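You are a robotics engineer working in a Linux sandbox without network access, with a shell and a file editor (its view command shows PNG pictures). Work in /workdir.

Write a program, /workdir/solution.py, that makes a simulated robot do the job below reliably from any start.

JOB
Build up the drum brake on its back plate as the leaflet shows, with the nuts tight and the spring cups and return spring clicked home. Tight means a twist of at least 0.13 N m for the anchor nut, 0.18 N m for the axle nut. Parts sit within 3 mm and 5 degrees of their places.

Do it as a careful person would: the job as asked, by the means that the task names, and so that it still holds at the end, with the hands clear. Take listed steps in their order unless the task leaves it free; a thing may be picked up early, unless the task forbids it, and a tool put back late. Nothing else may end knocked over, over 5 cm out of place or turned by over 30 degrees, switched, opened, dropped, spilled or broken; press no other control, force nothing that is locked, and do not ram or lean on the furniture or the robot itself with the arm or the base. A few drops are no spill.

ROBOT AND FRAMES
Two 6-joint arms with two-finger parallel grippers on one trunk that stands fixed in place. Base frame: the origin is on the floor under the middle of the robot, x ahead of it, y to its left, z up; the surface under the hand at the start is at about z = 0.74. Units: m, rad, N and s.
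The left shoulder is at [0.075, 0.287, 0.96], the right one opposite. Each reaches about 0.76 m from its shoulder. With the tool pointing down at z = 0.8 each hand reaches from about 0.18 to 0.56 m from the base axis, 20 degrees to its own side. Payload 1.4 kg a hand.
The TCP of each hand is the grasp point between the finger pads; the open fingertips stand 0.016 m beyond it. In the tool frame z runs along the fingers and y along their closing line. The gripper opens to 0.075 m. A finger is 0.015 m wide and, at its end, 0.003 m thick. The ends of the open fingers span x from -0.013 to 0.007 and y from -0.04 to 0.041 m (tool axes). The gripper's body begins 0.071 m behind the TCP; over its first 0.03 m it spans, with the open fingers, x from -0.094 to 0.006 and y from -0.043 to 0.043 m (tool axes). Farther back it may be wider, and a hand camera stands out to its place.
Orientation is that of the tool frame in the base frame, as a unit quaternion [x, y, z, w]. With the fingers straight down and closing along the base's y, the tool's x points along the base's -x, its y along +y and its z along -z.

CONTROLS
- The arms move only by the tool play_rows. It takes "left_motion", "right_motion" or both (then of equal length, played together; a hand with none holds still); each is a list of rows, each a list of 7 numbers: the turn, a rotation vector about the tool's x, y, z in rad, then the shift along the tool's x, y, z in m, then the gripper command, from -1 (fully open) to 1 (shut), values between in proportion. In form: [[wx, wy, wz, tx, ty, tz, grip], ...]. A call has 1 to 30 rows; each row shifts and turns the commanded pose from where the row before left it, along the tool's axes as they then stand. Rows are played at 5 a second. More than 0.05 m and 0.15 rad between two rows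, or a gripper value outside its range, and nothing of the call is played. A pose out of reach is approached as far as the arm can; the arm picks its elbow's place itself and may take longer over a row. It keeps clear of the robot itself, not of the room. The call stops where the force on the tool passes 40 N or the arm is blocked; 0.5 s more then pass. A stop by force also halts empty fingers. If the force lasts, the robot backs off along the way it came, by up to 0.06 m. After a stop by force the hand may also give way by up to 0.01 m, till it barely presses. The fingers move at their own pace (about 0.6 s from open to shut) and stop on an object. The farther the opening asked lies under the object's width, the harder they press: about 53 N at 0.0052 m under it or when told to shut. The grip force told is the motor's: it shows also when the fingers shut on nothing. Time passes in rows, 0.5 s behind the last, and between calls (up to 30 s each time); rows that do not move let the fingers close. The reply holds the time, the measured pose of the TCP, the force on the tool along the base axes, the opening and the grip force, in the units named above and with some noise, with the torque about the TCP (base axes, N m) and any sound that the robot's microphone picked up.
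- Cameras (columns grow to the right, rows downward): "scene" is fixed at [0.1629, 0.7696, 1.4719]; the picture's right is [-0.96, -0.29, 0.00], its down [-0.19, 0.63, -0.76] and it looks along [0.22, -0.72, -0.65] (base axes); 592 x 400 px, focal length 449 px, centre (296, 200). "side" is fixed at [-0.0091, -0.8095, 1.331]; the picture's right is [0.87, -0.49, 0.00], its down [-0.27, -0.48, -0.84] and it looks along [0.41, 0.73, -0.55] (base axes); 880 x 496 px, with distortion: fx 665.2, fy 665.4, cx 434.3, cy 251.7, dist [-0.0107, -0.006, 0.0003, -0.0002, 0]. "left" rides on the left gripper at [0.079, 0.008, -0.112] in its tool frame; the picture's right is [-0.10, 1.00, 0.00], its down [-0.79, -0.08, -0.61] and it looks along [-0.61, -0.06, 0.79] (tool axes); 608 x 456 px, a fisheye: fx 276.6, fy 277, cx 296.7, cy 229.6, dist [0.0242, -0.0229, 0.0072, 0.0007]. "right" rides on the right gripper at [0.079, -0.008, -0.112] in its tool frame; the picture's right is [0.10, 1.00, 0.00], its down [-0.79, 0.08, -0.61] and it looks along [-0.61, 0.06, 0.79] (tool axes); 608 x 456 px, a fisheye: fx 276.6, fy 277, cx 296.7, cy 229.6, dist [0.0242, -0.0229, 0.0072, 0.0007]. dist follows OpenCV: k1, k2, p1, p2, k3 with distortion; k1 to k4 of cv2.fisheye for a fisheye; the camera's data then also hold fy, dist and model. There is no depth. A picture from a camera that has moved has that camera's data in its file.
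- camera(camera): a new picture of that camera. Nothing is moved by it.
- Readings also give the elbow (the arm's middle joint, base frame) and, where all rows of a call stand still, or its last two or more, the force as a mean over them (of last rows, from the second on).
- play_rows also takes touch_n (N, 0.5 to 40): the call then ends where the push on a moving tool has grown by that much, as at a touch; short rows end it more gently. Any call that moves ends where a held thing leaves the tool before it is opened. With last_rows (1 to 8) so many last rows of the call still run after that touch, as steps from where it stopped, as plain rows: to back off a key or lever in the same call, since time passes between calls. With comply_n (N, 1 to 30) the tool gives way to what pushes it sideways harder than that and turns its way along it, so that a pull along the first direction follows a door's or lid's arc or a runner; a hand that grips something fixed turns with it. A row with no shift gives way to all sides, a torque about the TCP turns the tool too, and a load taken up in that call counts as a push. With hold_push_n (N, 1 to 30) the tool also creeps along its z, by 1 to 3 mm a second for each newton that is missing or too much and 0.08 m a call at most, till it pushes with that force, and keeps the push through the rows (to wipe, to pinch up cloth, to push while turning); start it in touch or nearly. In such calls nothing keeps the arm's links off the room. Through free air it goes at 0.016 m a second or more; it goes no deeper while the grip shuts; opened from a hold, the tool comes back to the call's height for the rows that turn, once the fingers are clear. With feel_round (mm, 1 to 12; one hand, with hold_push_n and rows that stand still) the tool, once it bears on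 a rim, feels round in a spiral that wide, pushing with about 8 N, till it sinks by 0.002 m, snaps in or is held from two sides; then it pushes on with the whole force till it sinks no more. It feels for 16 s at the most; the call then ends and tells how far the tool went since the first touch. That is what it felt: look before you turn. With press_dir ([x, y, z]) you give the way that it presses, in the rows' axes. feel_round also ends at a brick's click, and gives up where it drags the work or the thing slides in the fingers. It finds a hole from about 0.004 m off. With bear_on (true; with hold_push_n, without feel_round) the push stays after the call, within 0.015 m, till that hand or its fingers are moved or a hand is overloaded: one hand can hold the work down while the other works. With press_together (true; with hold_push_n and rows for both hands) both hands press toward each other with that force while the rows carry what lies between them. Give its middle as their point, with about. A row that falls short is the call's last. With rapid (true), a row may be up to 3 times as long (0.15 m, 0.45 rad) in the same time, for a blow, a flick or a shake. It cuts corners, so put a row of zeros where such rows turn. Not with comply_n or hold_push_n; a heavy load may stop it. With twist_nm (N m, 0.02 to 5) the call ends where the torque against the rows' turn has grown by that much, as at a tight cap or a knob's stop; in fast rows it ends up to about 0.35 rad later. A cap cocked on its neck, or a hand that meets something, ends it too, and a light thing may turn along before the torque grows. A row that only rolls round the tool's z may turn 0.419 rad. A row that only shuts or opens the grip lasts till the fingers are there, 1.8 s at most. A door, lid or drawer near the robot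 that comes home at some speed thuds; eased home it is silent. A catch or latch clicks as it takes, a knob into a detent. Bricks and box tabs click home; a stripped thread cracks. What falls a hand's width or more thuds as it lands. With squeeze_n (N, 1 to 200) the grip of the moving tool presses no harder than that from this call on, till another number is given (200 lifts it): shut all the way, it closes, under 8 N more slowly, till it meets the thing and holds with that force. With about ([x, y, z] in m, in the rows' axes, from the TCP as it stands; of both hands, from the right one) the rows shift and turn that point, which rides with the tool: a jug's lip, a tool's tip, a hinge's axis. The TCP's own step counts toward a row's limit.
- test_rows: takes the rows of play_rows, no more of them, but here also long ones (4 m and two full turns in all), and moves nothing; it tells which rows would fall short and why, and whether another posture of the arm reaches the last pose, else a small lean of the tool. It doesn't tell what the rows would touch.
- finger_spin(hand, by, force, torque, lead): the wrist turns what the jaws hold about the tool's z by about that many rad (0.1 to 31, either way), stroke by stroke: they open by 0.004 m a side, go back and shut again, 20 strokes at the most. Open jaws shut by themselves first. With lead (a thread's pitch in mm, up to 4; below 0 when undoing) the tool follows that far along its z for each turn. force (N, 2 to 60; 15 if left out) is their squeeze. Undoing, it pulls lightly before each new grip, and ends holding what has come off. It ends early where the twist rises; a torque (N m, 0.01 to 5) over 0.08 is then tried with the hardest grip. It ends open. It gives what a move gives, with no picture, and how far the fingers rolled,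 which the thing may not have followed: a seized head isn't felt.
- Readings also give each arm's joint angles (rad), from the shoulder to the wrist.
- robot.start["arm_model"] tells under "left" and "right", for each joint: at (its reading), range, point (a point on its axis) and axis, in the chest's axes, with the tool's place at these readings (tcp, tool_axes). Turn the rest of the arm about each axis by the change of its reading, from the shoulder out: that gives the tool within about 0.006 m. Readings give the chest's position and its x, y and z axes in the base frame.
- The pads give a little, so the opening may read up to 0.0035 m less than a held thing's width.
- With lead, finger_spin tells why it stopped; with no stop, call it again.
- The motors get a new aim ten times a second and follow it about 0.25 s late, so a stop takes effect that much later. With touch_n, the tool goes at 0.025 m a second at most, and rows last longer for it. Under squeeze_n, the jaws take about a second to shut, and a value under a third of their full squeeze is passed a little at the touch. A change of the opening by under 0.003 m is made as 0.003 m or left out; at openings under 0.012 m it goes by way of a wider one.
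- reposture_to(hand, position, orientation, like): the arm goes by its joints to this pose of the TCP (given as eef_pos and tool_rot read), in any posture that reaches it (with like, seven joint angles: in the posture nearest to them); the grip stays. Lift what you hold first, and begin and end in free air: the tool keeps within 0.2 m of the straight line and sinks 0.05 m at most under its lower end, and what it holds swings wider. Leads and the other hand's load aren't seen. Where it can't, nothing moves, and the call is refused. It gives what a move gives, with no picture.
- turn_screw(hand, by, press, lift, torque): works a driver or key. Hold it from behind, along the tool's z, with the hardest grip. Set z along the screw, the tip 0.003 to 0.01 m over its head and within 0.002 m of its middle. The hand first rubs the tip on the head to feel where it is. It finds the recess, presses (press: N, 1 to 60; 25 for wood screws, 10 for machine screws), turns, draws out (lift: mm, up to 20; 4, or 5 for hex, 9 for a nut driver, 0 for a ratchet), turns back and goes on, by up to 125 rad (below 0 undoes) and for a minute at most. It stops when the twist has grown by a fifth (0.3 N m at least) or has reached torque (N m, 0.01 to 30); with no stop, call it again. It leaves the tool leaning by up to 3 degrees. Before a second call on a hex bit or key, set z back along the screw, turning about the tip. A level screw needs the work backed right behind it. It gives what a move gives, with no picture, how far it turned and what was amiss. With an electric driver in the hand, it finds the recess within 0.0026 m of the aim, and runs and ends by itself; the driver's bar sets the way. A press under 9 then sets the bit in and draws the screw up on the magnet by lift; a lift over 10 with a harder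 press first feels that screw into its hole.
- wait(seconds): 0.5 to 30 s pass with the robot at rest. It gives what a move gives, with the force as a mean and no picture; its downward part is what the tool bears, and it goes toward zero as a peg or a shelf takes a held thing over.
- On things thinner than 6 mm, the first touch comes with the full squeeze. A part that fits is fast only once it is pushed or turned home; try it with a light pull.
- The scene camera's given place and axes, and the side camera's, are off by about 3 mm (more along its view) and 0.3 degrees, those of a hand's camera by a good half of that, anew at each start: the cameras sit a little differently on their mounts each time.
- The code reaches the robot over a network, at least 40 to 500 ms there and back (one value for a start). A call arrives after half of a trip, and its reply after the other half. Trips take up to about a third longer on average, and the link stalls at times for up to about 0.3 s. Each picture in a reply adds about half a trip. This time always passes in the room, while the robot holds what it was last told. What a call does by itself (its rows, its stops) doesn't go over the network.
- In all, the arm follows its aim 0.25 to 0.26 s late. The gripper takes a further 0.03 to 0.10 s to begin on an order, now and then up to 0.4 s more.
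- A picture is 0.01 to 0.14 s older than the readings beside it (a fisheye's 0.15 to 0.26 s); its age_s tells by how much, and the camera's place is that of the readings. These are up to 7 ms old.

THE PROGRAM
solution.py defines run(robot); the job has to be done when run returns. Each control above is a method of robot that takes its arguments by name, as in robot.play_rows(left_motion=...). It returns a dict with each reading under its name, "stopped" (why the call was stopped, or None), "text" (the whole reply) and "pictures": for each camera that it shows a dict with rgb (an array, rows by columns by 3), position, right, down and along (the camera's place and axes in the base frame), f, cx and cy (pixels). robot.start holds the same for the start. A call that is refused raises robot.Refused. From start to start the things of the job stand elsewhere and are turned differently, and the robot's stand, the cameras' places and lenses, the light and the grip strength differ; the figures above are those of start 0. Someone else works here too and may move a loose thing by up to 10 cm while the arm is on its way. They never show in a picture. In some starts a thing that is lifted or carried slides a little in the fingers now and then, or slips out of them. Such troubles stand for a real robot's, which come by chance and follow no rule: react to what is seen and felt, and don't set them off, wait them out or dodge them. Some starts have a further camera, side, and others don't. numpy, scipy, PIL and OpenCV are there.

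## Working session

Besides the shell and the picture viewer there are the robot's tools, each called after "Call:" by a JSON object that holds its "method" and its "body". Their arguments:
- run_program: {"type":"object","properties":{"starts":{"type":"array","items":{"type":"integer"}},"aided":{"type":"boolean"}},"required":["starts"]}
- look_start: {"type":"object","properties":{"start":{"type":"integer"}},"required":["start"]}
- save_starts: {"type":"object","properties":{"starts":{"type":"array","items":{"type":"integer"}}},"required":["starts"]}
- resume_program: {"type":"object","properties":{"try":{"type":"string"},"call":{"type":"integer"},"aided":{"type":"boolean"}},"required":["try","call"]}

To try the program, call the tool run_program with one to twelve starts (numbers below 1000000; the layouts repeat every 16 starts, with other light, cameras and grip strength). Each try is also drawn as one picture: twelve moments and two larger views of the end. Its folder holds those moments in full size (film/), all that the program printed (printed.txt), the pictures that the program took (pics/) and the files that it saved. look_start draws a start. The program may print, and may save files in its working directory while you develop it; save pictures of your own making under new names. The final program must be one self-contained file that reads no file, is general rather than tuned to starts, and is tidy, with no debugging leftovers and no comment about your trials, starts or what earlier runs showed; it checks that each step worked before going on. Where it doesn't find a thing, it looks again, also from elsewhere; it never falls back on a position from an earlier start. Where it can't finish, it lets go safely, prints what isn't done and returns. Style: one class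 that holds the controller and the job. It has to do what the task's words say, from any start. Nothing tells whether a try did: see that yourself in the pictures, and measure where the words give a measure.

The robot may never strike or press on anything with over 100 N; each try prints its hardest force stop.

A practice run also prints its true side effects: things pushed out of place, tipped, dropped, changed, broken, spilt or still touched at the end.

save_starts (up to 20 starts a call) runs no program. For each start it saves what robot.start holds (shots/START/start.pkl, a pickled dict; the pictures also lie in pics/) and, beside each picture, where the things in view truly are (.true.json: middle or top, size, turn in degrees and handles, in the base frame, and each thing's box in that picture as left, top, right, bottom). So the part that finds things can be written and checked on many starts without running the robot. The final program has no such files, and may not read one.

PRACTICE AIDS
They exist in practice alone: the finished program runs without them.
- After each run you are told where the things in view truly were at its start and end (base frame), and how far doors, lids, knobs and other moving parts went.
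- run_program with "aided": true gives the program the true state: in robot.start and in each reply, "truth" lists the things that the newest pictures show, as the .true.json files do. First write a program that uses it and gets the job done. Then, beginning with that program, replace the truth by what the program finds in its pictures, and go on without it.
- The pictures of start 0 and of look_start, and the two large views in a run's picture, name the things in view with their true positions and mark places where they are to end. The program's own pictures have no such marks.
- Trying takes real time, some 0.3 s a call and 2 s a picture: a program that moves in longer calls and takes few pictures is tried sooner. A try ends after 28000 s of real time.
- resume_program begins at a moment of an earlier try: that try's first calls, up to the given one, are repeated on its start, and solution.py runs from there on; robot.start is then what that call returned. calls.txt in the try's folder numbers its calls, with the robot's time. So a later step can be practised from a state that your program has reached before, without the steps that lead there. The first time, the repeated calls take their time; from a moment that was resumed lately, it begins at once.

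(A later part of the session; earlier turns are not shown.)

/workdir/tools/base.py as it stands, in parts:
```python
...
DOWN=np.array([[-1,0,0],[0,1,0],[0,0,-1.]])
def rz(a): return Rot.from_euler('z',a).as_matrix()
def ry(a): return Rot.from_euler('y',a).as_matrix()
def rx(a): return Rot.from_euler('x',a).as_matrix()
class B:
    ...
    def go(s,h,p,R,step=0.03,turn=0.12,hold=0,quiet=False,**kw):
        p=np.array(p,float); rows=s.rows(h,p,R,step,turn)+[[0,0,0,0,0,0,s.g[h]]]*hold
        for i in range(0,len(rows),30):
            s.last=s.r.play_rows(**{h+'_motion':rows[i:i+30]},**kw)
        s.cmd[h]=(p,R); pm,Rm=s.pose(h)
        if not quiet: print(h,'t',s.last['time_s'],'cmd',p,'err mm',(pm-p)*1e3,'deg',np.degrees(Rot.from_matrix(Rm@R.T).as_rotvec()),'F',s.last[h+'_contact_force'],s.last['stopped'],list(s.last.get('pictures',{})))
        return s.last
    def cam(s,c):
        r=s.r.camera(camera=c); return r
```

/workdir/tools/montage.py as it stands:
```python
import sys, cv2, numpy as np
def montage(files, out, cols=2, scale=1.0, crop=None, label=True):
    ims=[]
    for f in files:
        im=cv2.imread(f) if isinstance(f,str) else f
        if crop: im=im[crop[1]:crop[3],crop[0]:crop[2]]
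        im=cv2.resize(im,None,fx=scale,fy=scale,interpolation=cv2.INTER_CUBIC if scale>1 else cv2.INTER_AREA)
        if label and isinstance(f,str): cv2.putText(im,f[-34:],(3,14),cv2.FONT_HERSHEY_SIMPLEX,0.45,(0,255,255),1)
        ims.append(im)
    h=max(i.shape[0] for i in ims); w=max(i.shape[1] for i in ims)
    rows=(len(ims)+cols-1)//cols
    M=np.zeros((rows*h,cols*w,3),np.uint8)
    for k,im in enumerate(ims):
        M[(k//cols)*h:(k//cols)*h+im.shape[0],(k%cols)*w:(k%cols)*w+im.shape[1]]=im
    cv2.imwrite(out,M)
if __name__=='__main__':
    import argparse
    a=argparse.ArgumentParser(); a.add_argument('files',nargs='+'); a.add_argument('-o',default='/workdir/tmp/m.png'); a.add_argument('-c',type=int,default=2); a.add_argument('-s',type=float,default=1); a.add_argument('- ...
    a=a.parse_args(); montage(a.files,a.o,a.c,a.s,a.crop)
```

View /workdir/runs/003_start0/film.png

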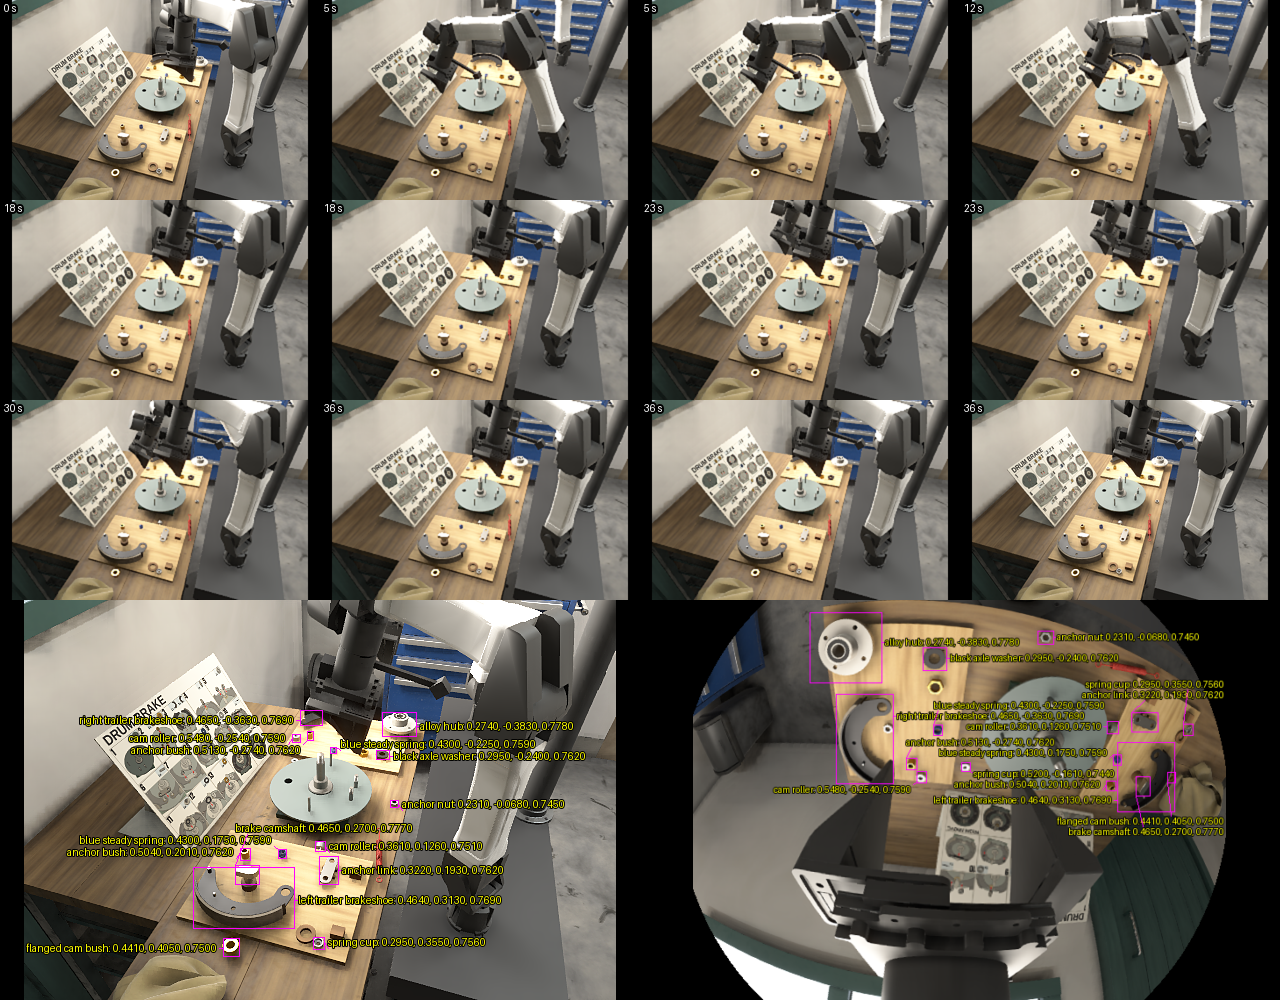

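```bash
cd /workdir; python3 - <<'E'
import pickle,numpy as np
np.set_printoptions(precision=4,suppress=True,linewidth=200)
for s in range(16):
    S=pickle.load(open(f'shots/{s}/start.pkl','rb'))
    print(s,S['chest position'],S['left_eef_pos'],S['right_eef_pos'],S['arm_model']['left']['point'][0],S['arm_model']['right']['point'][0])
    for c in ('scene','side','left'):
        p=S['pictures'][c]; print('     ',c,p['rgb'].shape,p['position'],p['along'],p['f'],p['cx'],p['cy'],p.get('dist'))
E
python3 tools/montage.py runs/003_start0/pics/{003_left,008_left,020_right,025_right}.png -c 2 -o tmp/m.png
```

```text
0 [0.0001, -0.0001, 0.96] [0.252, 0.107, 1.0247] [0.2952, -0.1519, 1.0251] [0.06, 0.3, -0.0409] [0.06, -0.3, -0.0409]
      scene (400, 592, 3) [0.1629 0.7696 1.4719] [ 0.2224 -0.7227 -0.6544] 449.2 296.0 200.0 None
      side (496, 880, 3) [-0.0091 -0.8095  1.331 ] [ 0.4077  0.7302 -0.5482] 665.2 434.3 251.7 [-0.0107 -0.006   0.0003 -0.0002  0.    ]
      left (456, 608, 3) [0.1732 0.116  1.1357] [ 0.6098 -0.0665 -0.7897] 276.6 296.7 229.6 [ 0.0242 -0.0229  0.0072  0.0007]
1 [-0.0001, 0.0001, 0.9601] [0.2585, 0.0947, 1.0254] [0.2509, -0.1081, 1.0245] [0.06, 0.3, -0.0409] [0.06, -0.3, -0.0409]
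      scene (400, 592, 3) [ 0.1428 -0.8031  1.4482] [ 0.3231  0.73   -0.6023] 478.4 296.0 200.0 None
      side (496, 880, 3) [0.0201 0.9087 1.2133] [ 0.3447 -0.8658 -0.3627] 572.7 434.3 251.7 [-0.0107 -0.006   0.0003 -0.0002  0.    ]
      left (456, 608, 3) [0.1773 0.1035 1.1358] [ 0.6213 -0.0664 -0.7808] 276.6 296.7 229.6 [ 0.0242 -0.0229  0.0072  0.0007]
2 [-0.0, 0.0001, 0.9599] [0.2786, 0.444, 1.0226] [0.2952, -0.164, 1.0295] [0.06, 0.3, -0.0409] [0.06, -0.3, -0.0409]
      scene (400, 592, 3) [0.7848 0.5659 1.6366] [-0.37   -0.4992 -0.7835] 441.5 296.0 200.0 None
      side (496, 880, 3) [ 0.0202 -0.8648  1.1186] [ 0.4934  0.8329 -0.2505] 615.2 434.3 251.7 [-0.0107 -0.006   0.0003 -0.0002  0.    ]
      left (456, 608, 3) [0.1991 0.4506 1.1341] [ 0.6115 -0.0469 -0.7899] 276.6 296.7 229.6 [ 0.0242 -0.0229  0.0072  0.0007]
3 [0.0, 0.0001, 0.96] [0.3069, 0.2968, 1.0215] [0.2833, -0.2755, 1.0244] [0.06, 0.3, -0.0409] [0.06, -0.3, -0.0409]
      scene (400, 592, 3) [0.8674 0.2919 1.7352] [-0.4558 -0.3078 -0.8352] 504.9 296.0 200.0 None
      side (496, 880, 3) [ 0.1534 -0.9656  1.2287] [ 0.3444  0.8443 -0.4105] 665.2 434.3 251.7 [-0.0107 -0.006   0.0003 -0.0002  0.    ]
      left (456, 608, 3) [0.2279 0.3073 1.1323] [ 0.6138 -0.0817 -0.7852] 276.6 296.7 229.6 [ 0.0242 -0.0229  0.0072  0.0007]
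4 [0.0001, 0.0, 0.9599] [0.3061, 0.3014, 1.02] [0.2362, -0.4925, 1.0219] [0.06, 0.3, -0.0409] [0.06, -0.3, -0.0409]
      scene (400, 592, 3) [ 0.1808 -0.2096  1.8603] [ 0.2727  0.1814 -0.9448] 471.5 296.0 200.0 None
      side (496, 880, 3) [0.1251 0.8224 1.1727] [ 0.3854 -0.8567 -0.3428] 656.1 434.3 251.7 [-0.0107 -0.006   0.0003 -0.0002  0.    ]
      left (456, 608, 3) [0.2267 0.3089 1.1316] [ 0.6083 -0.0587 -0.7916] 276.6 296.7 229.6 [ 0.0242 -0.0229  0.0072  0.0007]
5 [-0.0001, 0.0002, 0.9601] [0.3062, 0.304, 1.0196] [0.2832, -0.1731, 1.0243] [0.06, 0.3, -0.0409] [0.06, -0.3, -0.0409]
      scene (400, 592, 3) [ 0.3321 -0.8166  1.5205] [ 0.0939  0.7306 -0.6763] 419.3 296.0 200.0 None
      side (496, 880, 3) [-0.0163 -1.2392  1.2629] [ 0.4019  0.8705 -0.284 ] 665.2 434.3 251.7 [-0.0107 -0.006   0.0003 -0.0002  0.    ]
      left (456, 608, 3) [0.2273 0.3114 1.131 ] [ 0.6088 -0.0535 -0.7915] 276.6 296.7 229.6 [ 0.0242 -0.0229  0.0072  0.0007]
6 [-0.0, 0.0001, 0.96] [0.3075, 0.296, 1.0214] [0.3065, -0.2501, 1.0244] [0.06, 0.3, -0.0409] [0.06, -0.3, -0.0409]
      scene (400, 592, 3) [-0.013  -0.7468  1.4719] [ 0.394   0.6242 -0.6747] 544.5 296.0 200.0 None
      side (496, 880, 3) [0.8141 0.721  1.3112] [-0.4654 -0.7213 -0.513 ] 499.7 434.3 251.7 [-0.0107 -0.006   0.0003 -0.0002  0.    ]
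      left (456, 608, 3) [0.2275 0.3079 1.1315] [ 0.6163 -0.0839 -0.7831] 276.6 296.7 229.6 [ 0.0242 -0.0229  0.0072  0.0007]
7 [-0.0, 0.0, 0.96] [0.2819, 0.4356, 1.0215] [0.2932, -0.1555, 1.0246] [0.06, 0.3, -0.0409] [0.06, -0.3, -0.0409]
      scene (400, 592, 3) [0.8259 0.4404 1.7651] [-0.3322 -0.3956 -0.8562] 465.1 296.0 200.0 None
      side (496, 880, 3) [ 0.1164 -0.9618  1.1098] [ 0.4121  0.8827 -0.2259] 656.2 434.3 251.7 [-0.0107 -0.006   0.0003 -0.0002  0.    ]
      left (456, 608, 3) [0.204  0.4413 1.1338] [ 0.6012 -0.0486 -0.7977] 276.6 296.7 229.6 [ 0.0242 -0.0229  0.0072  0.0007]
8 [-0.0001, 0.0, 0.96] [0.3062, 0.3016, 1.0215] [0.2991, -0.1717, 1.0249] [0.06, 0.3, -0.0409] [0.06, -0.3, -0.0409]
      scene (400, 592, 3) [0.9286 0.2615 1.7121] [-0.472  -0.2875 -0.8334] 441.6 296.0 200.0 None
      side (496, 880, 3) [-0.0852 -0.7928  1.2812] [ 0.5305  0.6966 -0.483 ] 665.2 434.3 251.7 [-0.0107 -0.006   0.0003 -0.0002  0.    ]
      left (456, 608, 3) [0.2279 0.3092 1.1329] [ 0.6094 -0.056  -0.7908] 276.6 296.7 229.6 [ 0.0242 -0.0229  0.0072  0.0007]
9 [0.0, 0.0001, 0.9599] [0.2734, 0.448, 1.0218] [0.2502, -0.4759, 1.0216] [0.06, 0.3, -0.0409] [0.06, -0.3, -0.0409]
      scene (400, 592, 3) [ 0.1767 -0.512   1.7604] [ 0.2262  0.4831 -0.8458] 544.6 296.0 200.0 None
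      side (496, 880, 3) [ 0.249  -0.933   1.1446] [ 0.2174  0.94   -0.2629] 651.5 434.3 251.7 [-0.0107 -0.006   0.0003 -0.0002  0.    ]
      left (456, 608, 3) [0.1952 0.453  1.1344] [ 0.6018 -0.0436 -0.7975] 276.6 296.7 229.6 [ 0.0242 -0.0229  0.0072  0.0007]
10 [-0.0, -0.0001, 0.96] [0.3069, 0.3022, 1.0209] [0.2165, -0.5126, 1.023] [0.06, 0.3, -0.0409] [0.06, -0.3, -0.0409]
      scene (400, 592, 3) [ 0.1721 -0.5785  1.7218] [ 0.2906  0.4801 -0.8277] 494.2 296.0 200.0 None
      side (496, 880, 3) [ 0.5178 -0.9933  1.2306] [ 0.0282  0.928  -0.3716] 601.3 434.3 251.7 [-0.0107 -0.006   0.0003 -0.0002  0.    ]
      left (456, 608, 3) [0.2285 0.31   1.1322] [ 0.6116 -0.0564 -0.7891] 276.6 296.7 229.6 [ 0.0242 -0.0229  0.0072  0.0007]
11 [-0.0001, -0.0, 0.9601] [0.2908, 0.1609, 1.0268] [0.3969, -0.3036, 0.8832] [0.06, 0.3, -0.0409] [0.06, -0.3, -0.0409]
      scene (400, 592, 3) [-0.1435  0.7634  1.4126] [ 0.5277 -0.6097 -0.5914] 549.5 296.0 200.0 None
      side (496, 880, 3) [-0.0627  1.3222  1.1988] [ 0.3872 -0.8901 -0.2403] 665.2 434.3 251.7 [-0.0107 -0.006   0.0003 -0.0002  0.    ]
      left (456, 608, 3) [0.2112 0.1712 1.1374] [ 0.613  -0.0826 -0.7857] 276.6 296.7 229.6 [ 0.0242 -0.0229  0.0072  0.0007]
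12 [-0.0003, 0.0, 0.96] [0.3066, 0.3012, 1.02] [0.2262, -0.4998, 1.0236] [0.06, 0.3, -0.0409] [0.06, -0.3, -0.0409]
      scene (400, 592, 3) [0.8122 0.4806 1.6107] [-0.464  -0.4639 -0.7547] 466.4 296.0 200.0 None
      side (496, 880, 3) [ 0.0062 -1.2739  1.2486] [ 0.3631  0.8829 -0.2978] 665.2 434.3 251.7 [-0.0107 -0.006   0.0003 -0.0002  0.    ]
      left (456, 608, 3) [0.2272 0.3098 1.1311] [ 0.6089 -0.0611 -0.7909] 276.6 296.7 229.6 [ 0.0242 -0.0229  0.0072  0.0007]
13 [-0.0, -0.0, 0.96] [0.278, 0.4455, 1.022] [0.2976, -0.1473, 1.0247] [0.06, 0.3, -0.0409] [0.06, -0.3, -0.0409]
      scene (400, 592, 3) [ 0.0339 -0.8731  1.1081] [ 0.522   0.8218 -0.2284] 537.2 296.0 200.0 None
      side (496, 880, 3) [0.1071 0.9107 1.1081] [ 0.3675 -0.8837 -0.2899] 617.9 434.3 251.7 [-0.0107 -0.006   0.0003 -0.0002  0.    ]
      left (456, 608, 3) [0.1997 0.4503 1.1335] [ 0.6078 -0.0407 -0.793 ] 276.6 296.7 229.6 [ 0.0242 -0.0229  0.0072  0.0007]
14 [0.0003, -0.0001, 0.9598] [0.2748, 0.4392, 1.0181] [0.2461, -0.4857, 1.0273] [0.06, 0.3, -0.0409] [0.06, -0.3, -0.0409]
      scene (400, 592, 3) [0.9739 0.5511 1.5669] [-0.4574 -0.5153 -0.7248] 421.7 296.0 200.0 None
      side (496, 880, 3) [-0.5418  0.7073  1.389 ] [ 0.7345 -0.5595 -0.384 ] 665.2 434.3 251.7 [-0.0107 -0.006   0.0003 -0.0002  0.    ]
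      left (456, 608, 3) [0.1985 0.4446 1.1315] [ 0.5898 -0.0462 -0.8062] 276.6 296.7 229.6 [ 0.0242 -0.0229  0.0072  0.0007]
15 [0.0, -0.0001, 0.96] [0.2765, 0.4419, 1.0219] [0.2462, -0.4795, 1.0217] [0.06, 0.3, -0.0409] [0.06, -0.3, -0.0409]
      scene (400, 592, 3) [0.8892 0.5202 1.5947] [-0.4943 -0.4485 -0.7447] 475.1 296.0 200.0 None
      side (496, 880, 3) [0.1293 0.9415 1.2267] [ 0.2102 -0.8704 -0.4452] 546.2 434.3 251.7 [-0.0107 -0.006   0.0003 -0.0002  0.    ]
      left (456, 608, 3) [0.1979 0.4485 1.1338] [ 0.6036 -0.0481 -0.7958] 276.6 296.7 229.6 [ 0.0242 -0.0229  0.0072  0.0007]
```

View /workdir/tmp/m.png

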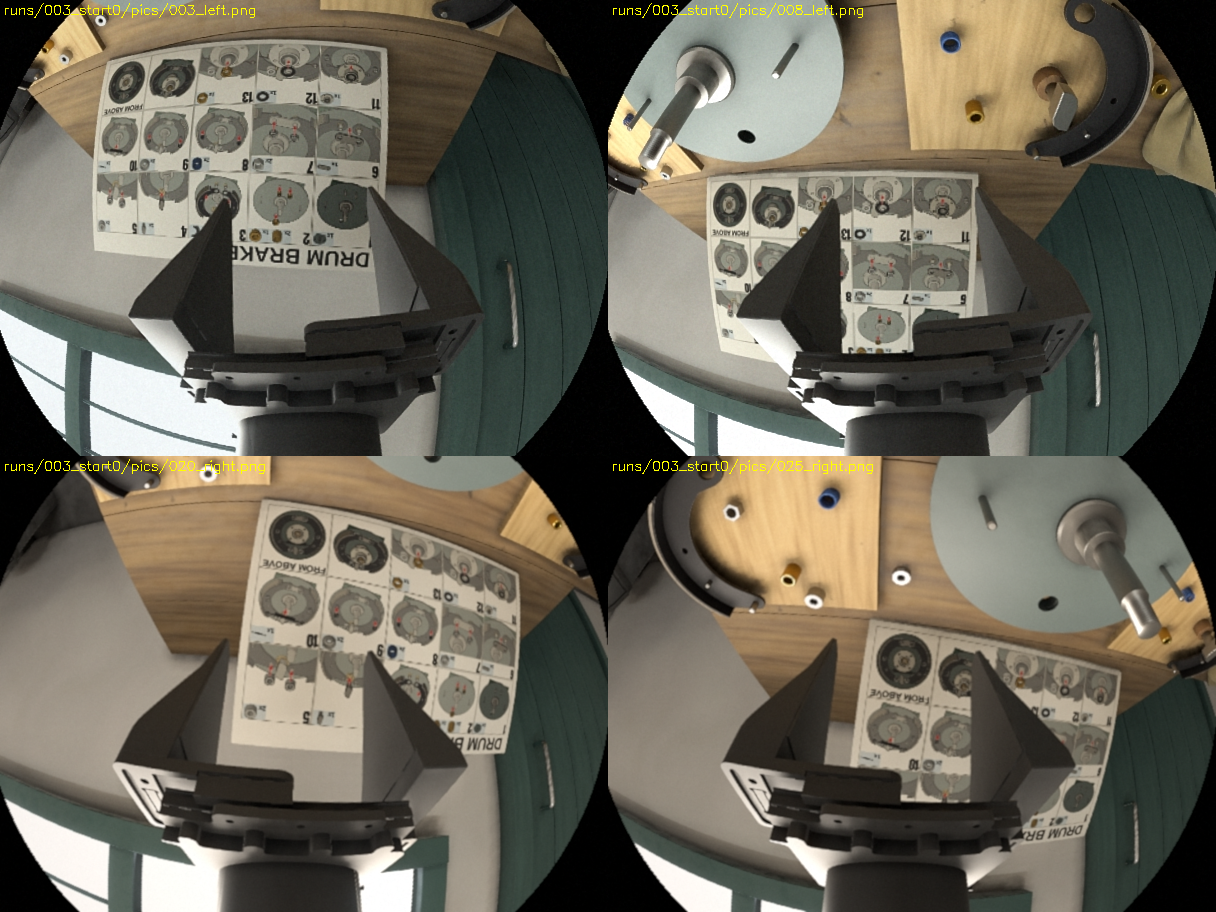

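```bash
cd /workdir; python3 - <<'E'
import pickle,numpy as np
from scipy.spatial.transform import Rotation as Rot
np.set_printoptions(precision=4,suppress=True,linewidth=200)
def fk(m,q):
    pts=np.array(m['point']); ax=np.array(m['axis']); R=np.eye(3); t=np.zeros(3); P=[];A=[]
    for j in range(7):
        P.append(R@pts[j]+t); A.append(R@ax[j])
        if np.linalg.norm(ax[j])<.5: continue
        Rj=Rot.from_rotvec(ax[j]/np.linalg.norm(ax[j])*(q[j]-m['at'][j])).as_matrix()
        t=t+R@(pts[j]-Rj@pts[j]); R=R@Rj
    return R@np.array(m['tcp'])+t,R@np.array(m['tool_axes']).T,np.array(P),np.array(A)
for s in (0,3,11):
  S=pickle.load(open(f'shots/{s}/start.pkl','rb'))
  for h in('left','right'):
    m=S['arm_model'][h]
    p,R,P,A=fk(m,[0,0,0,np.pi/2,np.pi/2,np.pi/2,0])
    print(s,h,p,'\n',R.ravel(),'\n',P.ravel(),'\n',A.ravel())
E
```

```text
0 left [0.281  0.3    0.0837] 
 [-1.     -0.      0.     -0.      1.      0.0001 -0.      0.     -1.    ] 
 [ 0.06    0.3    -0.0409  0.08    0.3     0.      0.08    0.3     0.      0.08    0.3     0.2641  0.325   0.2999  0.324   0.3644  0.3     0.25    0.325   0.3     0.2147] 
 [ 0.      0.     -1.     -0.      1.      0.      0.      0.      0.     -0.      1.      0.     -0.      1.     -0.      1.      0.      0.     -0.     -0.0001  1.    ]
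0 right [ 0.281  -0.3001  0.0836] 
 [-1.     -0.0001 -0.0001 -0.0001  1.     -0.0001  0.0001 -0.     -1.    ] 
 [ 0.06   -0.3    -0.0409  0.08   -0.3     0.      0.08   -0.3     0.      0.08   -0.3     0.264   0.325  -0.3     0.324   0.3645 -0.3     0.25    0.325  -0.3     0.2147] 
 [ 0.      0.      1.     -0.      1.      0.      0.      0.      0.     -0.      1.      0.     -0.      1.      0.     -1.     -0.      0.0001 -0.0001 -0.0001 -1.    ]
3 left [0.281  0.3    0.0837] 
 [-1.      0.0002 -0.      0.0001  1.     -0.      0.0001  0.     -1.    ] 
 [ 0.06    0.3    -0.0409  0.08    0.3     0.      0.08    0.3     0.      0.08    0.2999  0.264   0.325   0.2999  0.3239  0.3646  0.3     0.25    0.325   0.3     0.2146] 
 [ 0.      0.     -1.      0.0001  1.      0.      0.      0.      0.      0.0001  1.      0.      0.0001  1.      0.      1.     -0.0001  0.      0.      0.      1.    ]
3 right [ 0.281  -0.3     0.0837] 
 [-1.      0.0001  0.0001  0.0001  1.     -0.0001 -0.     -0.0001 -1.    ] 
 [ 0.06   -0.3    -0.0409  0.08   -0.3     0.      0.08   -0.3     0.      0.08   -0.3     0.264   0.3249 -0.3     0.324   0.3645 -0.3     0.25    0.325  -0.3     0.2147] 
 [ 0.      0.      1.      0.0001  1.      0.      0.      0.      0.      0.0001  1.      0.      0.0001  1.      0.     -1.      0.0001 -0.0001  0.0001 -0.0001 -1.    ]
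11 left [0.281  0.3    0.0837] 
 [-1.      0.0001 -0.0001  0.0001  1.     -0.      0.0002  0.     -1.    ] 
 [ 0.06    0.3    -0.0409  0.08    0.3     0.      0.08    0.3     0.      0.08    0.2999  0.264   0.325   0.2999  0.324   0.3645  0.3     0.25    0.3249  0.3     0.2147] 
 [ 0.      0.     -1.      0.0001  1.      0.      0.      0.      0.      0.0001  1.     -0.      0.0001  1.     -0.      1.     -0.0001 -0.0001  0.0001  0.      1.    ]
11 right [ 0.2809 -0.3     0.0837] 
 [-1.      0.     -0.0001  0.0001  1.     -0.      0.0001  0.     -1.    ] 
 [ 0.06   -0.3    -0.0409  0.08   -0.2999  0.      0.08   -0.2999  0.      0.0801 -0.2999  0.264   0.325  -0.2999  0.324   0.3645 -0.3     0.2499  0.325  -0.3     0.2147] 
 [ 0.      0.      1.     -0.      1.      0.      0.      0.      0.     -0.      1.     -0.     -0.      1.      0.     -1.     -0.      0.     -0.0001 -0.     -1.    ]
```

```bash
cd /workdir; cat >> tools/base.py <<'E'
SIDE={'left':-1,'right':1}
LO=np.array([-2.583,-1.535,0.035,-1.535,0.035,-2.059]); HI=np.array([3.019,2.059,3.054,1.535,3.106,2.059])
def fk(h,q,links=False):
    s=SIDE[h]; Y=rz(s*q[0]); a3=q[1]+q[2]-np.pi/2; a4=a3+q[3]-np.pi/2
    p2=np.array([0.06,-0.3*s,0.96])+Y@[0.02,0,0]; p3=p2+Y@ry(q[1])@[0,0,0.264]; p4=p3+Y@ry(a3)@[0.245,0,0.06]; p5=p4+Y@ry(a4)@[0,0,-0.074]
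    R=Y@ry(a4)@rx(-s*(q[4]-np.pi/2))@rz(-s*q[5])@DOWN; p=p5+R@[0.044,0,0.1663]
    return (p,R,[p2,p3,p4,p5]) if links else (p,R)
def ik(h,p,R):
    s=SIDE[h]; w=p-R@[0.044,0,0.1663]-[0.06,-0.3*s,0.96]; yaw=np.arctan2(w[1],w[0])
    a4,b,c=Rot.from_matrix(rz(-yaw)@R@DOWN).as_euler('YXZ')
    r=np.hypot(w[0],w[1])-0.02+0.074*np.sin(a4); z=w[2]+0.074*np.cos(a4)
    L1,L2=0.264,np.hypot(0.245,0.06); d=np.hypot(r,z); cs=(d*d-L1*L1-L2*L2)/(2*L1*L2)
    if cs>1: return None
    e=np.arccos(cs); q2=np.arctan2(r,z)-np.arctan2(L2*np.sin(e),L1+L2*np.cos(e)); q3=e+np.arctan2(0.06,0.245)
    q=np.array([s*yaw,q2,q3,a4-q2-q3+np.pi,np.pi/2-s*b,-s*c])
    return q if np.all(q>LO) and np.all(q<HI) else None
E
python3 - <<'E'
import sys; sys.path.insert(0,'/workdir/tools')
from base import *
import pickle
for s in (0,3,11):
  S=pickle.load(open(f'/workdir/shots/{s}/start.pkl','rb'))
  for h in SIDE:
    q=np.delete(S[h+'_joint angles'],2); p,R=fk(h,q); Rm=Rot.from_quat(S[h+'_tool_rot']).as_matrix()
    print((p-S[h+'_eef_pos'])*1e3,np.degrees(Rot.from_matrix(R.T@Rm).as_rotvec()),ik(h,np.array(S[h+'_eef_pos']),Rm)-q)
# reach vs tilt
for z in (0.745,0.80,0.85,0.90,0.95):
  out=[]
  for t in (0,10,20,30,40,50,60,75,90):
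    rr=[r for r in np.arange(0.1,0.8,0.005) if ik('right',np.array([0.06+r,-0.3,z]),ry(-np.radians(t))@DOWN) is not None]
    out.append('%d:%.3f-%.3f'%(t,min(rr),max(rr)))
  print(z,*out)
n=np.array([0.866,-0.06,-0.5]); up=np.array([0.5,-0.034,0.866]); lat=np.cross(up,n); c0=np.array([0.69,0.006,0.885])
for l in (0.16,0.08,0,-0.08,-0.16):
  for u in (0.075,-0.01,-0.095):
    for tilt in (45,55,65,75):
     for yw in (0,):
      h='left' if l>=0 else 'right'
      R=rz(-0.068)@ry(-np.radians(tilt))@DOWN
      tgt=c0+lat*l+up*u; d=R@[-0.17,0,0.98]; campos=tgt-d*0.175; p=campos-R@np.array([0.079,0,-0.112])
      print(l,u,tilt,p,campos,'clr %.3f'%(-(p+R[:,2]*0.016-c0)@n),ik(h,p,R) is not None)
E
```

```text
[ 0.1669 -0.4259 -0.0371] [ 0.0399 -0.079   0.    ] [-0.0006 -0.0029  0.003  -0.0016  0.0003 -0.0006]
[-0.1792 -0.1598 -0.3436] [-0.0829 -0.1027 -0.0006] [-0.0001 -0.0009 -0.0006 -0.0007 -0.0005 -0.0001]
[0.1579 0.2863 0.0287] [0.0144 0.0378 0.0535] [ 0.001  -0.      0.0003  0.0004 -0.0002  0.0001]
[-0.1118  0.0524 -0.2617] [ 0.047  -0.1229 -0.0577] [ 0.0005 -0.0012 -0.0002 -0.0006  0.001  -0.0004]
[-0.2561 -0.2649  0.017 ] [ 0.0149 -0.0947 -0.0048] [-0.0009 -0.001   0.001  -0.0015  0.0005 -0.0008]
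[0.2911 0.031  0.2272] [-0.0146  0.0856 -0.0597] [-0.0001  0.0006  0.0004  0.0006 -0.0002 -0.0011]
0.745 0:0.100-0.490 10:0.100-0.530 20:0.145-0.575 30:0.190-0.615 40:0.230-0.655 50:0.260-0.690 60:0.330-0.715 75:0.470-0.745 90:0.585-0.745
0.8 0:0.100-0.485 10:0.100-0.525 20:0.100-0.570 30:0.155-0.610 40:0.210-0.650 50:0.260-0.690 60:0.295-0.720 75:0.425-0.750 90:0.565-0.760
0.85 0:0.100-0.470 10:0.100-0.515 20:0.100-0.560 30:0.100-0.600 40:0.115-0.645 50:0.210-0.685 60:0.280-0.720 75:0.340-0.755 90:0.530-0.770
0.9 0:0.100-0.450 10:0.100-0.500 20:0.100-0.540 30:0.100-0.585 40:0.100-0.630 50:0.135-0.675 60:0.180-0.710 75:0.315-0.755 90:0.465-0.775
0.95 0:0.100-0.415 10:0.100-0.475 20:0.100-0.520 30:0.100-0.565 40:0.100-0.615 50:0.100-0.660 60:0.155-0.700 75:0.215-0.745 90:0.340-0.775
0.16 0.075 45 [0.7313 0.1639 1.0268] [0.5966 0.1731 1.0501] clr 0.029 False
0.16 0.075 55 [0.7181 0.1648 1.0243] [0.5813 0.1741 1.0239] clr 0.039 False
0.16 0.075 65 [0.7055 0.1657 1.0196] [0.5709 0.1749 0.9954] clr 0.048 True
0.16 0.075 75 [0.6939 0.1665 1.0128] [0.5656 0.1752 0.9655] clr 0.055 True
0.16 -0.01 45 [0.6888 0.1668 0.9531] [0.5541 0.176  0.9765] clr 0.029 False
0.16 -0.01 55 [0.6756 0.1677 0.9507] [0.5388 0.177  0.9502] clr 0.039 True
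0.16 -0.01 65 [0.663  0.1686 0.946 ] [0.5284 0.1777 0.9218] clr 0.048 True
0.16 -0.01 75 [0.6514 0.1694 0.9392] [0.5231 0.1781 0.8919] clr 0.055 True
0.16 -0.095 45 [0.6463 0.1697 0.8795] [0.5116 0.1789 0.9029] clr 0.029 True
0.16 -0.095 55 [0.6331 0.1706 0.8771] [0.4963 0.1799 0.8766] clr 0.039 True
0.16 -0.095 65 [0.6205 0.1715 0.8724] [0.4859 0.1806 0.8482] clr 0.048 True
0.16 -0.095 75 [0.6089 0.1723 0.8656] [0.4806 0.181  0.8183] clr 0.055 True
0.08 0.075 45 [0.7258 0.0839 1.0268] [0.591  0.0931 1.0501] clr 0.029 False
0.08 0.075 55 [0.7126 0.0848 1.0244] [0.5758 0.0942 1.0239] clr 0.039 False
0.08 0.075 65 [0.7    0.0857 1.0197] [0.5654 0.0949 0.9954] clr 0.048 True
0.08 0.075 75 [0.6884 0.0865 1.0129] [0.5601 0.0952 0.9656] clr 0.055 True
0.08 -0.01 45 [0.6833 0.0868 0.9532] [0.5485 0.096  0.9765] clr 0.029 False
0.08 -0.01 55 [0.6701 0.0877 0.9508] [0.5333 0.097  0.9503] clr 0.039 True
0.08 -0.01 65 [0.6575 0.0886 0.9461] [0.5229 0.0978 0.9218] clr 0.048 True
0.08 -0.01 75 [0.6459 0.0894 0.9393] [0.5176 0.0981 0.8919] clr 0.055 True
0.08 -0.095 45 [0.6408 0.0897 0.8796] [0.506  0.0989 0.9029] clr 0.029 True
0.08 -0.095 55 [0.6276 0.0906 0.8772] [0.4908 0.0999 0.8767] clr 0.039 True
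0.08 -0.095 65 [0.615  0.0915 0.8725] [0.4804 0.1006 0.8482] clr 0.048 True
0.08 -0.095 75 [0.6034 0.0923 0.8657] [0.4751 0.101  0.8183] clr 0.055 True
0 0.075 45 [0.7203 0.0039 1.0268] [0.5855 0.0131 1.0502] clr 0.029 False
0 0.075 55 [0.7071 0.0048 1.0244] [0.5703 0.0142 1.0239] clr 0.039 False
0 0.075 65 [0.6945 0.0057 1.0197] [0.5599 0.0149 0.9955] clr 0.048 False
0 0.075 75 [0.6829 0.0065 1.0129] [0.5545 0.0152 0.9656] clr 0.055 True
0 -0.01 45 [0.6778 0.0068 0.9532] [0.543  0.016  0.9766] clr 0.029 False
0 -0.01 55 [0.6646 0.0077 0.9508] [0.5278 0.017  0.9503] clr 0.039 False
0 -0.01 65 [0.652  0.0086 0.9461] [0.5174 0.0178 0.9219] clr 0.048 True
0 -0.01 75 [0.6404 0.0094 0.9393] [0.512  0.0181 0.892 ] clr 0.055 True
0 -0.095 45 [0.6353 0.0097 0.8796] [0.5005 0.0189 0.903 ] clr 0.029 True
0 -0.095 55 [0.6221 0.0106 0.8772] [0.4853 0.0199 0.8767] clr 0.039 True
0 -0.095 65 [0.6095 0.0115 0.8725] [0.4749 0.0206 0.8482] clr 0.048 True
0 -0.095 75 [0.5979 0.0123 0.8657] [0.4695 0.021  0.8184] clr 0.055 True
-0.08 0.075 45 [ 0.7148 -0.0761  1.0269] [ 0.58   -0.0669  1.0502] clr 0.029 False
-0.08 0.075 55 [ 0.7015 -0.0752  1.0245] [ 0.5648 -0.0658  1.024 ] clr 0.039 False
-0.08 0.075 65 [ 0.6889 -0.0743  1.0198] [ 0.5544 -0.0651  0.9955] clr 0.048 True
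-0.08 0.075 75 [ 0.6774 -0.0735  1.013 ] [ 0.549  -0.0648  0.9656] clr 0.055 True
-0.08 -0.01 45 [ 0.6723 -0.0732  0.9533] [ 0.5375 -0.064   0.9766] clr 0.029 False
-0.08 -0.01 55 [ 0.659  -0.0723  0.9509] [ 0.5223 -0.063   0.9504] clr 0.039 True
-0.08 -0.01 65 [ 0.6464 -0.0714  0.9462] [ 0.5119 -0.0622  0.9219] clr 0.048 True
-0.08 -0.01 75 [ 0.6349 -0.0706  0.9394] [ 0.5065 -0.0619  0.892 ] clr 0.055 True
-0.08 -0.095 45 [ 0.6298 -0.0703  0.8797] [ 0.495  -0.0611  0.903 ] clr 0.029 True
-0.08 -0.095 55 [ 0.6165 -0.0694  0.8772] [ 0.4798 -0.0601  0.8768] clr 0.039 True
-0.08 -0.095 65 [ 0.6039 -0.0685  0.8726] [ 0.4694 -0.0594  0.8483] clr 0.048 True
-0.08 -0.095 75 [ 0.5924 -0.0677  0.8657] [ 0.464  -0.059   0.8184] clr 0.055 True
-0.16 0.075 45 [ 0.7092 -0.1561  1.0269] [ 0.5745 -0.1469  1.0503] clr 0.029 False
-0.16 0.075 55 [ 0.696  -0.1552  1.0245] [ 0.5593 -0.1458  1.024 ] clr 0.039 False
-0.16 0.075 65 [ 0.6834 -0.1543  1.0198] [ 0.5488 -0.1451  0.9956] clr 0.048 True
-0.16 0.075 75 [ 0.6718 -0.1535  1.013 ] [ 0.5435 -0.1448  0.9657] clr 0.055 True
-0.16 -0.01 45 [ 0.6667 -0.1532  0.9533] [ 0.532  -0.144   0.9767] clr 0.029 True
-0.16 -0.01 55 [ 0.6535 -0.1523  0.9509] [ 0.5168 -0.1429  0.9504] clr 0.039 True
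-0.16 -0.01 65 [ 0.6409 -0.1514  0.9462] [ 0.5063 -0.1422  0.9219] clr 0.048 True
-0.16 -0.01 75 [ 0.6293 -0.1506  0.9394] [ 0.501  -0.1419  0.8921] clr 0.055 True
-0.16 -0.095 45 [ 0.6242 -0.1503  0.8797] [ 0.4895 -0.1411  0.9031] clr 0.029 True
-0.16 -0.095 55 [ 0.611  -0.1494  0.8773] [ 0.4743 -0.1401  0.8768] clr 0.039 True
-0.16 -0.095 65 [ 0.5984 -0.1485  0.8726] [ 0.4638 -0.1393  0.8483] clr 0.048 True
-0.16 -0.095 75 [ 0.5868 -0.1477  0.8658] [ 0.4585 -0.139   0.8185] clr 0.055 True/workdir/tools/base.py:41: RuntimeWarning: invalid value encountered in arccos
  e=np.arccos(cs); q2=np.arctan2(r,z)-np.arctan2(L2*np.sin(e),L1+L2*np.cos(e)); q3=e+np.arctan2(0.06,0.245)
```

```bash
cd /workdir; sed -i 's/if cs>1: return None/if abs(cs)>1: return None/' tools/base.py; cat tools/base.py > solution.py; cat >> solution.py <<'E'
def run(robot):
    b=B(robot)
    n=np.array([0.866,-0.06,-0.5]); up=np.array([0.5,-0.034,0.866]); lat=np.cross(up,n)
    c0=np.array([0.69,0.006,0.885]); seen={}
    def shot(h):
        r=b.cam(h)
        for t in r['truth']['things'] if isinstance(r['truth'],dict) else r['truth']: seen[t['name'],tuple(t['centre'])]=t
    for h,sg in(('left',1),('right',-1)):
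        home=b.cmd[h]
        R=rz(-0.068)@ry(-np.radians(66))@DOWN
        b.go(h,[0.5,0.2*sg,1.03],rz(-0.068)@ry(-np.radians(50))@DOWN)
        for l,us in ((0.15,(0.07,-0.01,-0.085)),(0.075,(-0.085,-0.01,0.07)),(0.0,(0.05,-0.01,-0.07))):
          for u in us:
            tgt=c0+lat*l*sg+up*u; d=R@[-0.17,0,0.98]; campos=tgt-d*0.16; p=campos-R@np.array([0.079,0,-0.112])
            if ik(h,p,R) is None: print('skip',h,l,u); continue
            r=b.go(h,p,R,hold=2); shot(h)
        b.go(h,b.cmd[h][0]+[-0.02,0.0*sg,0.14],b.cmd[h][1])
        b.go(h,[0.5,0.2*sg,1.03],rz(-0.068)@ry(-np.radians(50))@DOWN)
        b.go(h,[0.3,0.3*sg,0.97],DOWN,hold=2); shot(h)
        for x,y in ((0.28,0.2),(0.28,0.33),(0.4,0.33),(0.42,0.2),(0.5,0.2),(0.5,0.33)):
            b.go(h,[x,y*sg-0.02,0.83],ry(-0.2)@DOWN,hold=2); shot(h)
        b.go(h,[0.3,0.3*sg,0.97],DOWN,hold=2)
    for k,t in seen.items(): print(t)
E
```

```text
(no output)
```

Call:
{"method": "run_program", "body": {"starts": [0], "aided": true}}

```text
start 0: the program ran to its end; ended at 93 s after 68 calls; force stops 0; side effects: none; picture: runs/004_start0/film.png
truly, at the start (base frame, m): anchor bush middle [0.504, 0.201, 0.762], turned -19.0 degrees; left trailer brakeshoe middle [0.464, 0.313, 0.769], turned -90.0 degrees; cam roller middle [0.361, 0.126, 0.751], turned 5.0 degrees; blue steady spring middle [0.43, 0.175, 0.759], turned -90.0 degrees; anchor bush middle [0.513, -0.274, 0.762], turned 94.0 degrees; right trailer brakeshoe middle [0.465, -0.363, 0.769], turned -90.0 degrees; cam roller middle [0.548, -0.254, 0.759], turned 8.0 degrees; blue steady spring middle [0.43, -0.225, 0.759], turned -90.0 degrees; flanged cam bush middle [0.441, 0.405, 0.75], turned -48.0 degrees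; brake camshaft middle [0.465, 0.27, 0.777], turned -90.0 degrees; anchor link middle [0.322, 0.193, 0.762], turned -90.0 degrees; alloy hub middle [0.274, -0.383, 0.778], turned -166.0 degrees; black axle washer middle [0.295, -0.24, 0.762], turned -90.0 degrees; spring cup middle [0.295, 0.355, 0.756], turned 170.0 degrees; anchor nut middle [0.231, -0.068, 0.745], turned -168.0 degrees; spring cup middle [0.52, -0.161, 0.744], turned 62.0 degrees
truly, at the end (base frame, m): anchor bush middle [0.504, 0.201, 0.762], turned -19.0 degrees; left trailer brakeshoe middle [0.464, 0.313, 0.769], turned -90.0 degrees; cam roller middle [0.361, 0.126, 0.751], turned 5.0 degrees; blue steady spring middle [0.43, 0.175, 0.759], turned -90.0 degrees; anchor bush middle [0.513, -0.274, 0.762], turned 94.0 degrees; right trailer brakeshoe middle [0.465, -0.363, 0.769], turned -90.0 degrees; cam roller middle [0.548, -0.254, 0.759], turned 8.0 degrees; blue steady spring middle [0.43, -0.225, 0.759], turned -90.0 degrees; flanged cam bush middle [0.441, 0.405, 0.75], turned -48.0 degrees; brake camshaft middle [0.465, 0.27, 0.777], turned -90.0 degrees; anchor link middle [0.322, 0.193, 0.762], turned -90.0 degrees; alloy hub middle [0.274, -0.383, 0.778], turned -166.0 degrees; black axle washer middle [0.295, -0.24, 0.762], turned -90.0 degrees; spring cup middle [0.295, 0.355, 0.756], turned 170.0 degrees; anchor nut middle [0.231, -0.068, 0.745], turned -168.0 degrees; spring cup middle [0.52, -0.161, 0.744], turned 62.0 degrees
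 deg [-0.7298 -0.6008 -0.7645] F [-2.7, 0.0, 0.7] None []
right t 93.0 cmd [ 0.3  -0.3   0.97] err mm [ 5.3 -1.  -2.2] deg [ 0.4584 -0.6875  0.4584] F [1.4, -0.8, 0.6] None []
{'name': 'anchor bush', 'centre': [0.504, 0.201, 0.762], 'size': [0.017, 0.017, 0.019], 'yaw': -19.0, 'tilt': 0, 'foot_top_z': [0.752, 0.771]}
{'name': 'left trailer brakeshoe', 'centre': [0.464, 0.313, 0.769], 'size': [0.108, 0.193, 0.034], 'yaw': -90.0, 'tilt': 0, 'foot_top_z': [0.752, 0.786]}
{'name': 'cam roller', 'centre': [0.361, 0.126, 0.751], 'size': [0.021, 0.021, 0.014], 'yaw': 5.0, 'tilt': 90, 'foot_top_z': [0.739, 0.762]}
{'name': 'blue steady spring', 'centre': [0.43, 0.175, 0.759], 'size': [0.016, 0.015, 0.014], 'yaw': -90.0, 'tilt': 0, 'foot_top_z': [0.752, 0.766]}
{'name': 'anchor bush', 'centre': [0.513, -0.274, 0.762], 'size': [0.017, 0.017, 0.019], 'yaw': 94.0, 'tilt': 0, 'foot_top_z': [0.752, 0.771]}
{'name': 'right trailer brakeshoe', 'centre': [0.465, -0.363, 0.769], 'size': [0.108, 0.193, 0.034], 'yaw': -90.0, 'tilt': 0, 'foot_top_z': [0.752, 0.786]}
{'name': 'cam roller', 'centre': [0.548, -0.254, 0.759], 'size': [0.021, 0.021, 0.014], 'yaw': 8.0, 'tilt': 0, 'foot_top_z': [0.752, 0.766]}
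{'name': 'blue steady spring', 'centre': [0.43, -0.225, 0.759], 'size': [0.016, 0.015, 0.014], 'yaw': -90.0, 'tilt': 0, 'foot_top_z': [0.752, 0.766]}
{'name': 'flanged cam bush', 'centre': [0.441, 0.405, 0.75], 'size': [0.028, 0.028, 0.021], 'yaw': -48.0, 'tilt': 0, 'foot_top_z': [0.74, 0.761]}
{'name': 'brake camshaft', 'centre': [0.465, 0.27, 0.777], 'size': [0.019, 0.042, 0.05], 'yaw': -90.0, 'tilt': 0, 'foot_top_z': [0.752, 0.802]}
{'name': 'anchor link', 'centre': [0.322, 0.193, 0.762], 'size': [0.072, 0.024, 0.005], 'yaw': -90.0, 'tilt': 0, 'foot_top_z': [0.76, 0.765]}
{'name': 'alloy hub', 'centre': [0.274, -0.383, 0.778], 'size': [0.096, 0.096, 0.052], 'yaw': -166.0, 'tilt': 0, 'foot_top_z': [0.752, 0.804]}
{'name': 'black axle washer', 'centre': [0.295, -0.24, 0.762], 'size': [0.036, 0.036, 0.004], 'yaw': -90.0, 'tilt': 0, 'foot_top_z': [0.76, 0.764]}
{'name': 'spring cup', 'centre': [0.295, 0.355, 0.756], 'size': [0.019, 0.019, 0.009], 'yaw': 170.0, 'tilt': 0, 'foot_top_z': [0.752, 0.761]}
{'name': 'anchor nut', 'centre': [0.231, -0.068, 0.745], 'size': [0.017, 0.02, 0.01], 'yaw': -168.0, 'tilt': 0, 'foot_top_z': [0.74, 0.75]}
{'name': 'spring cup', 'centre': [0.52, -0.161, 0.744], 'size': [0.019, 0.019, 0.009], 'yaw': 62.0, 'tilt': 180, 'foot_top_z': [0.74, 0.749]}
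```

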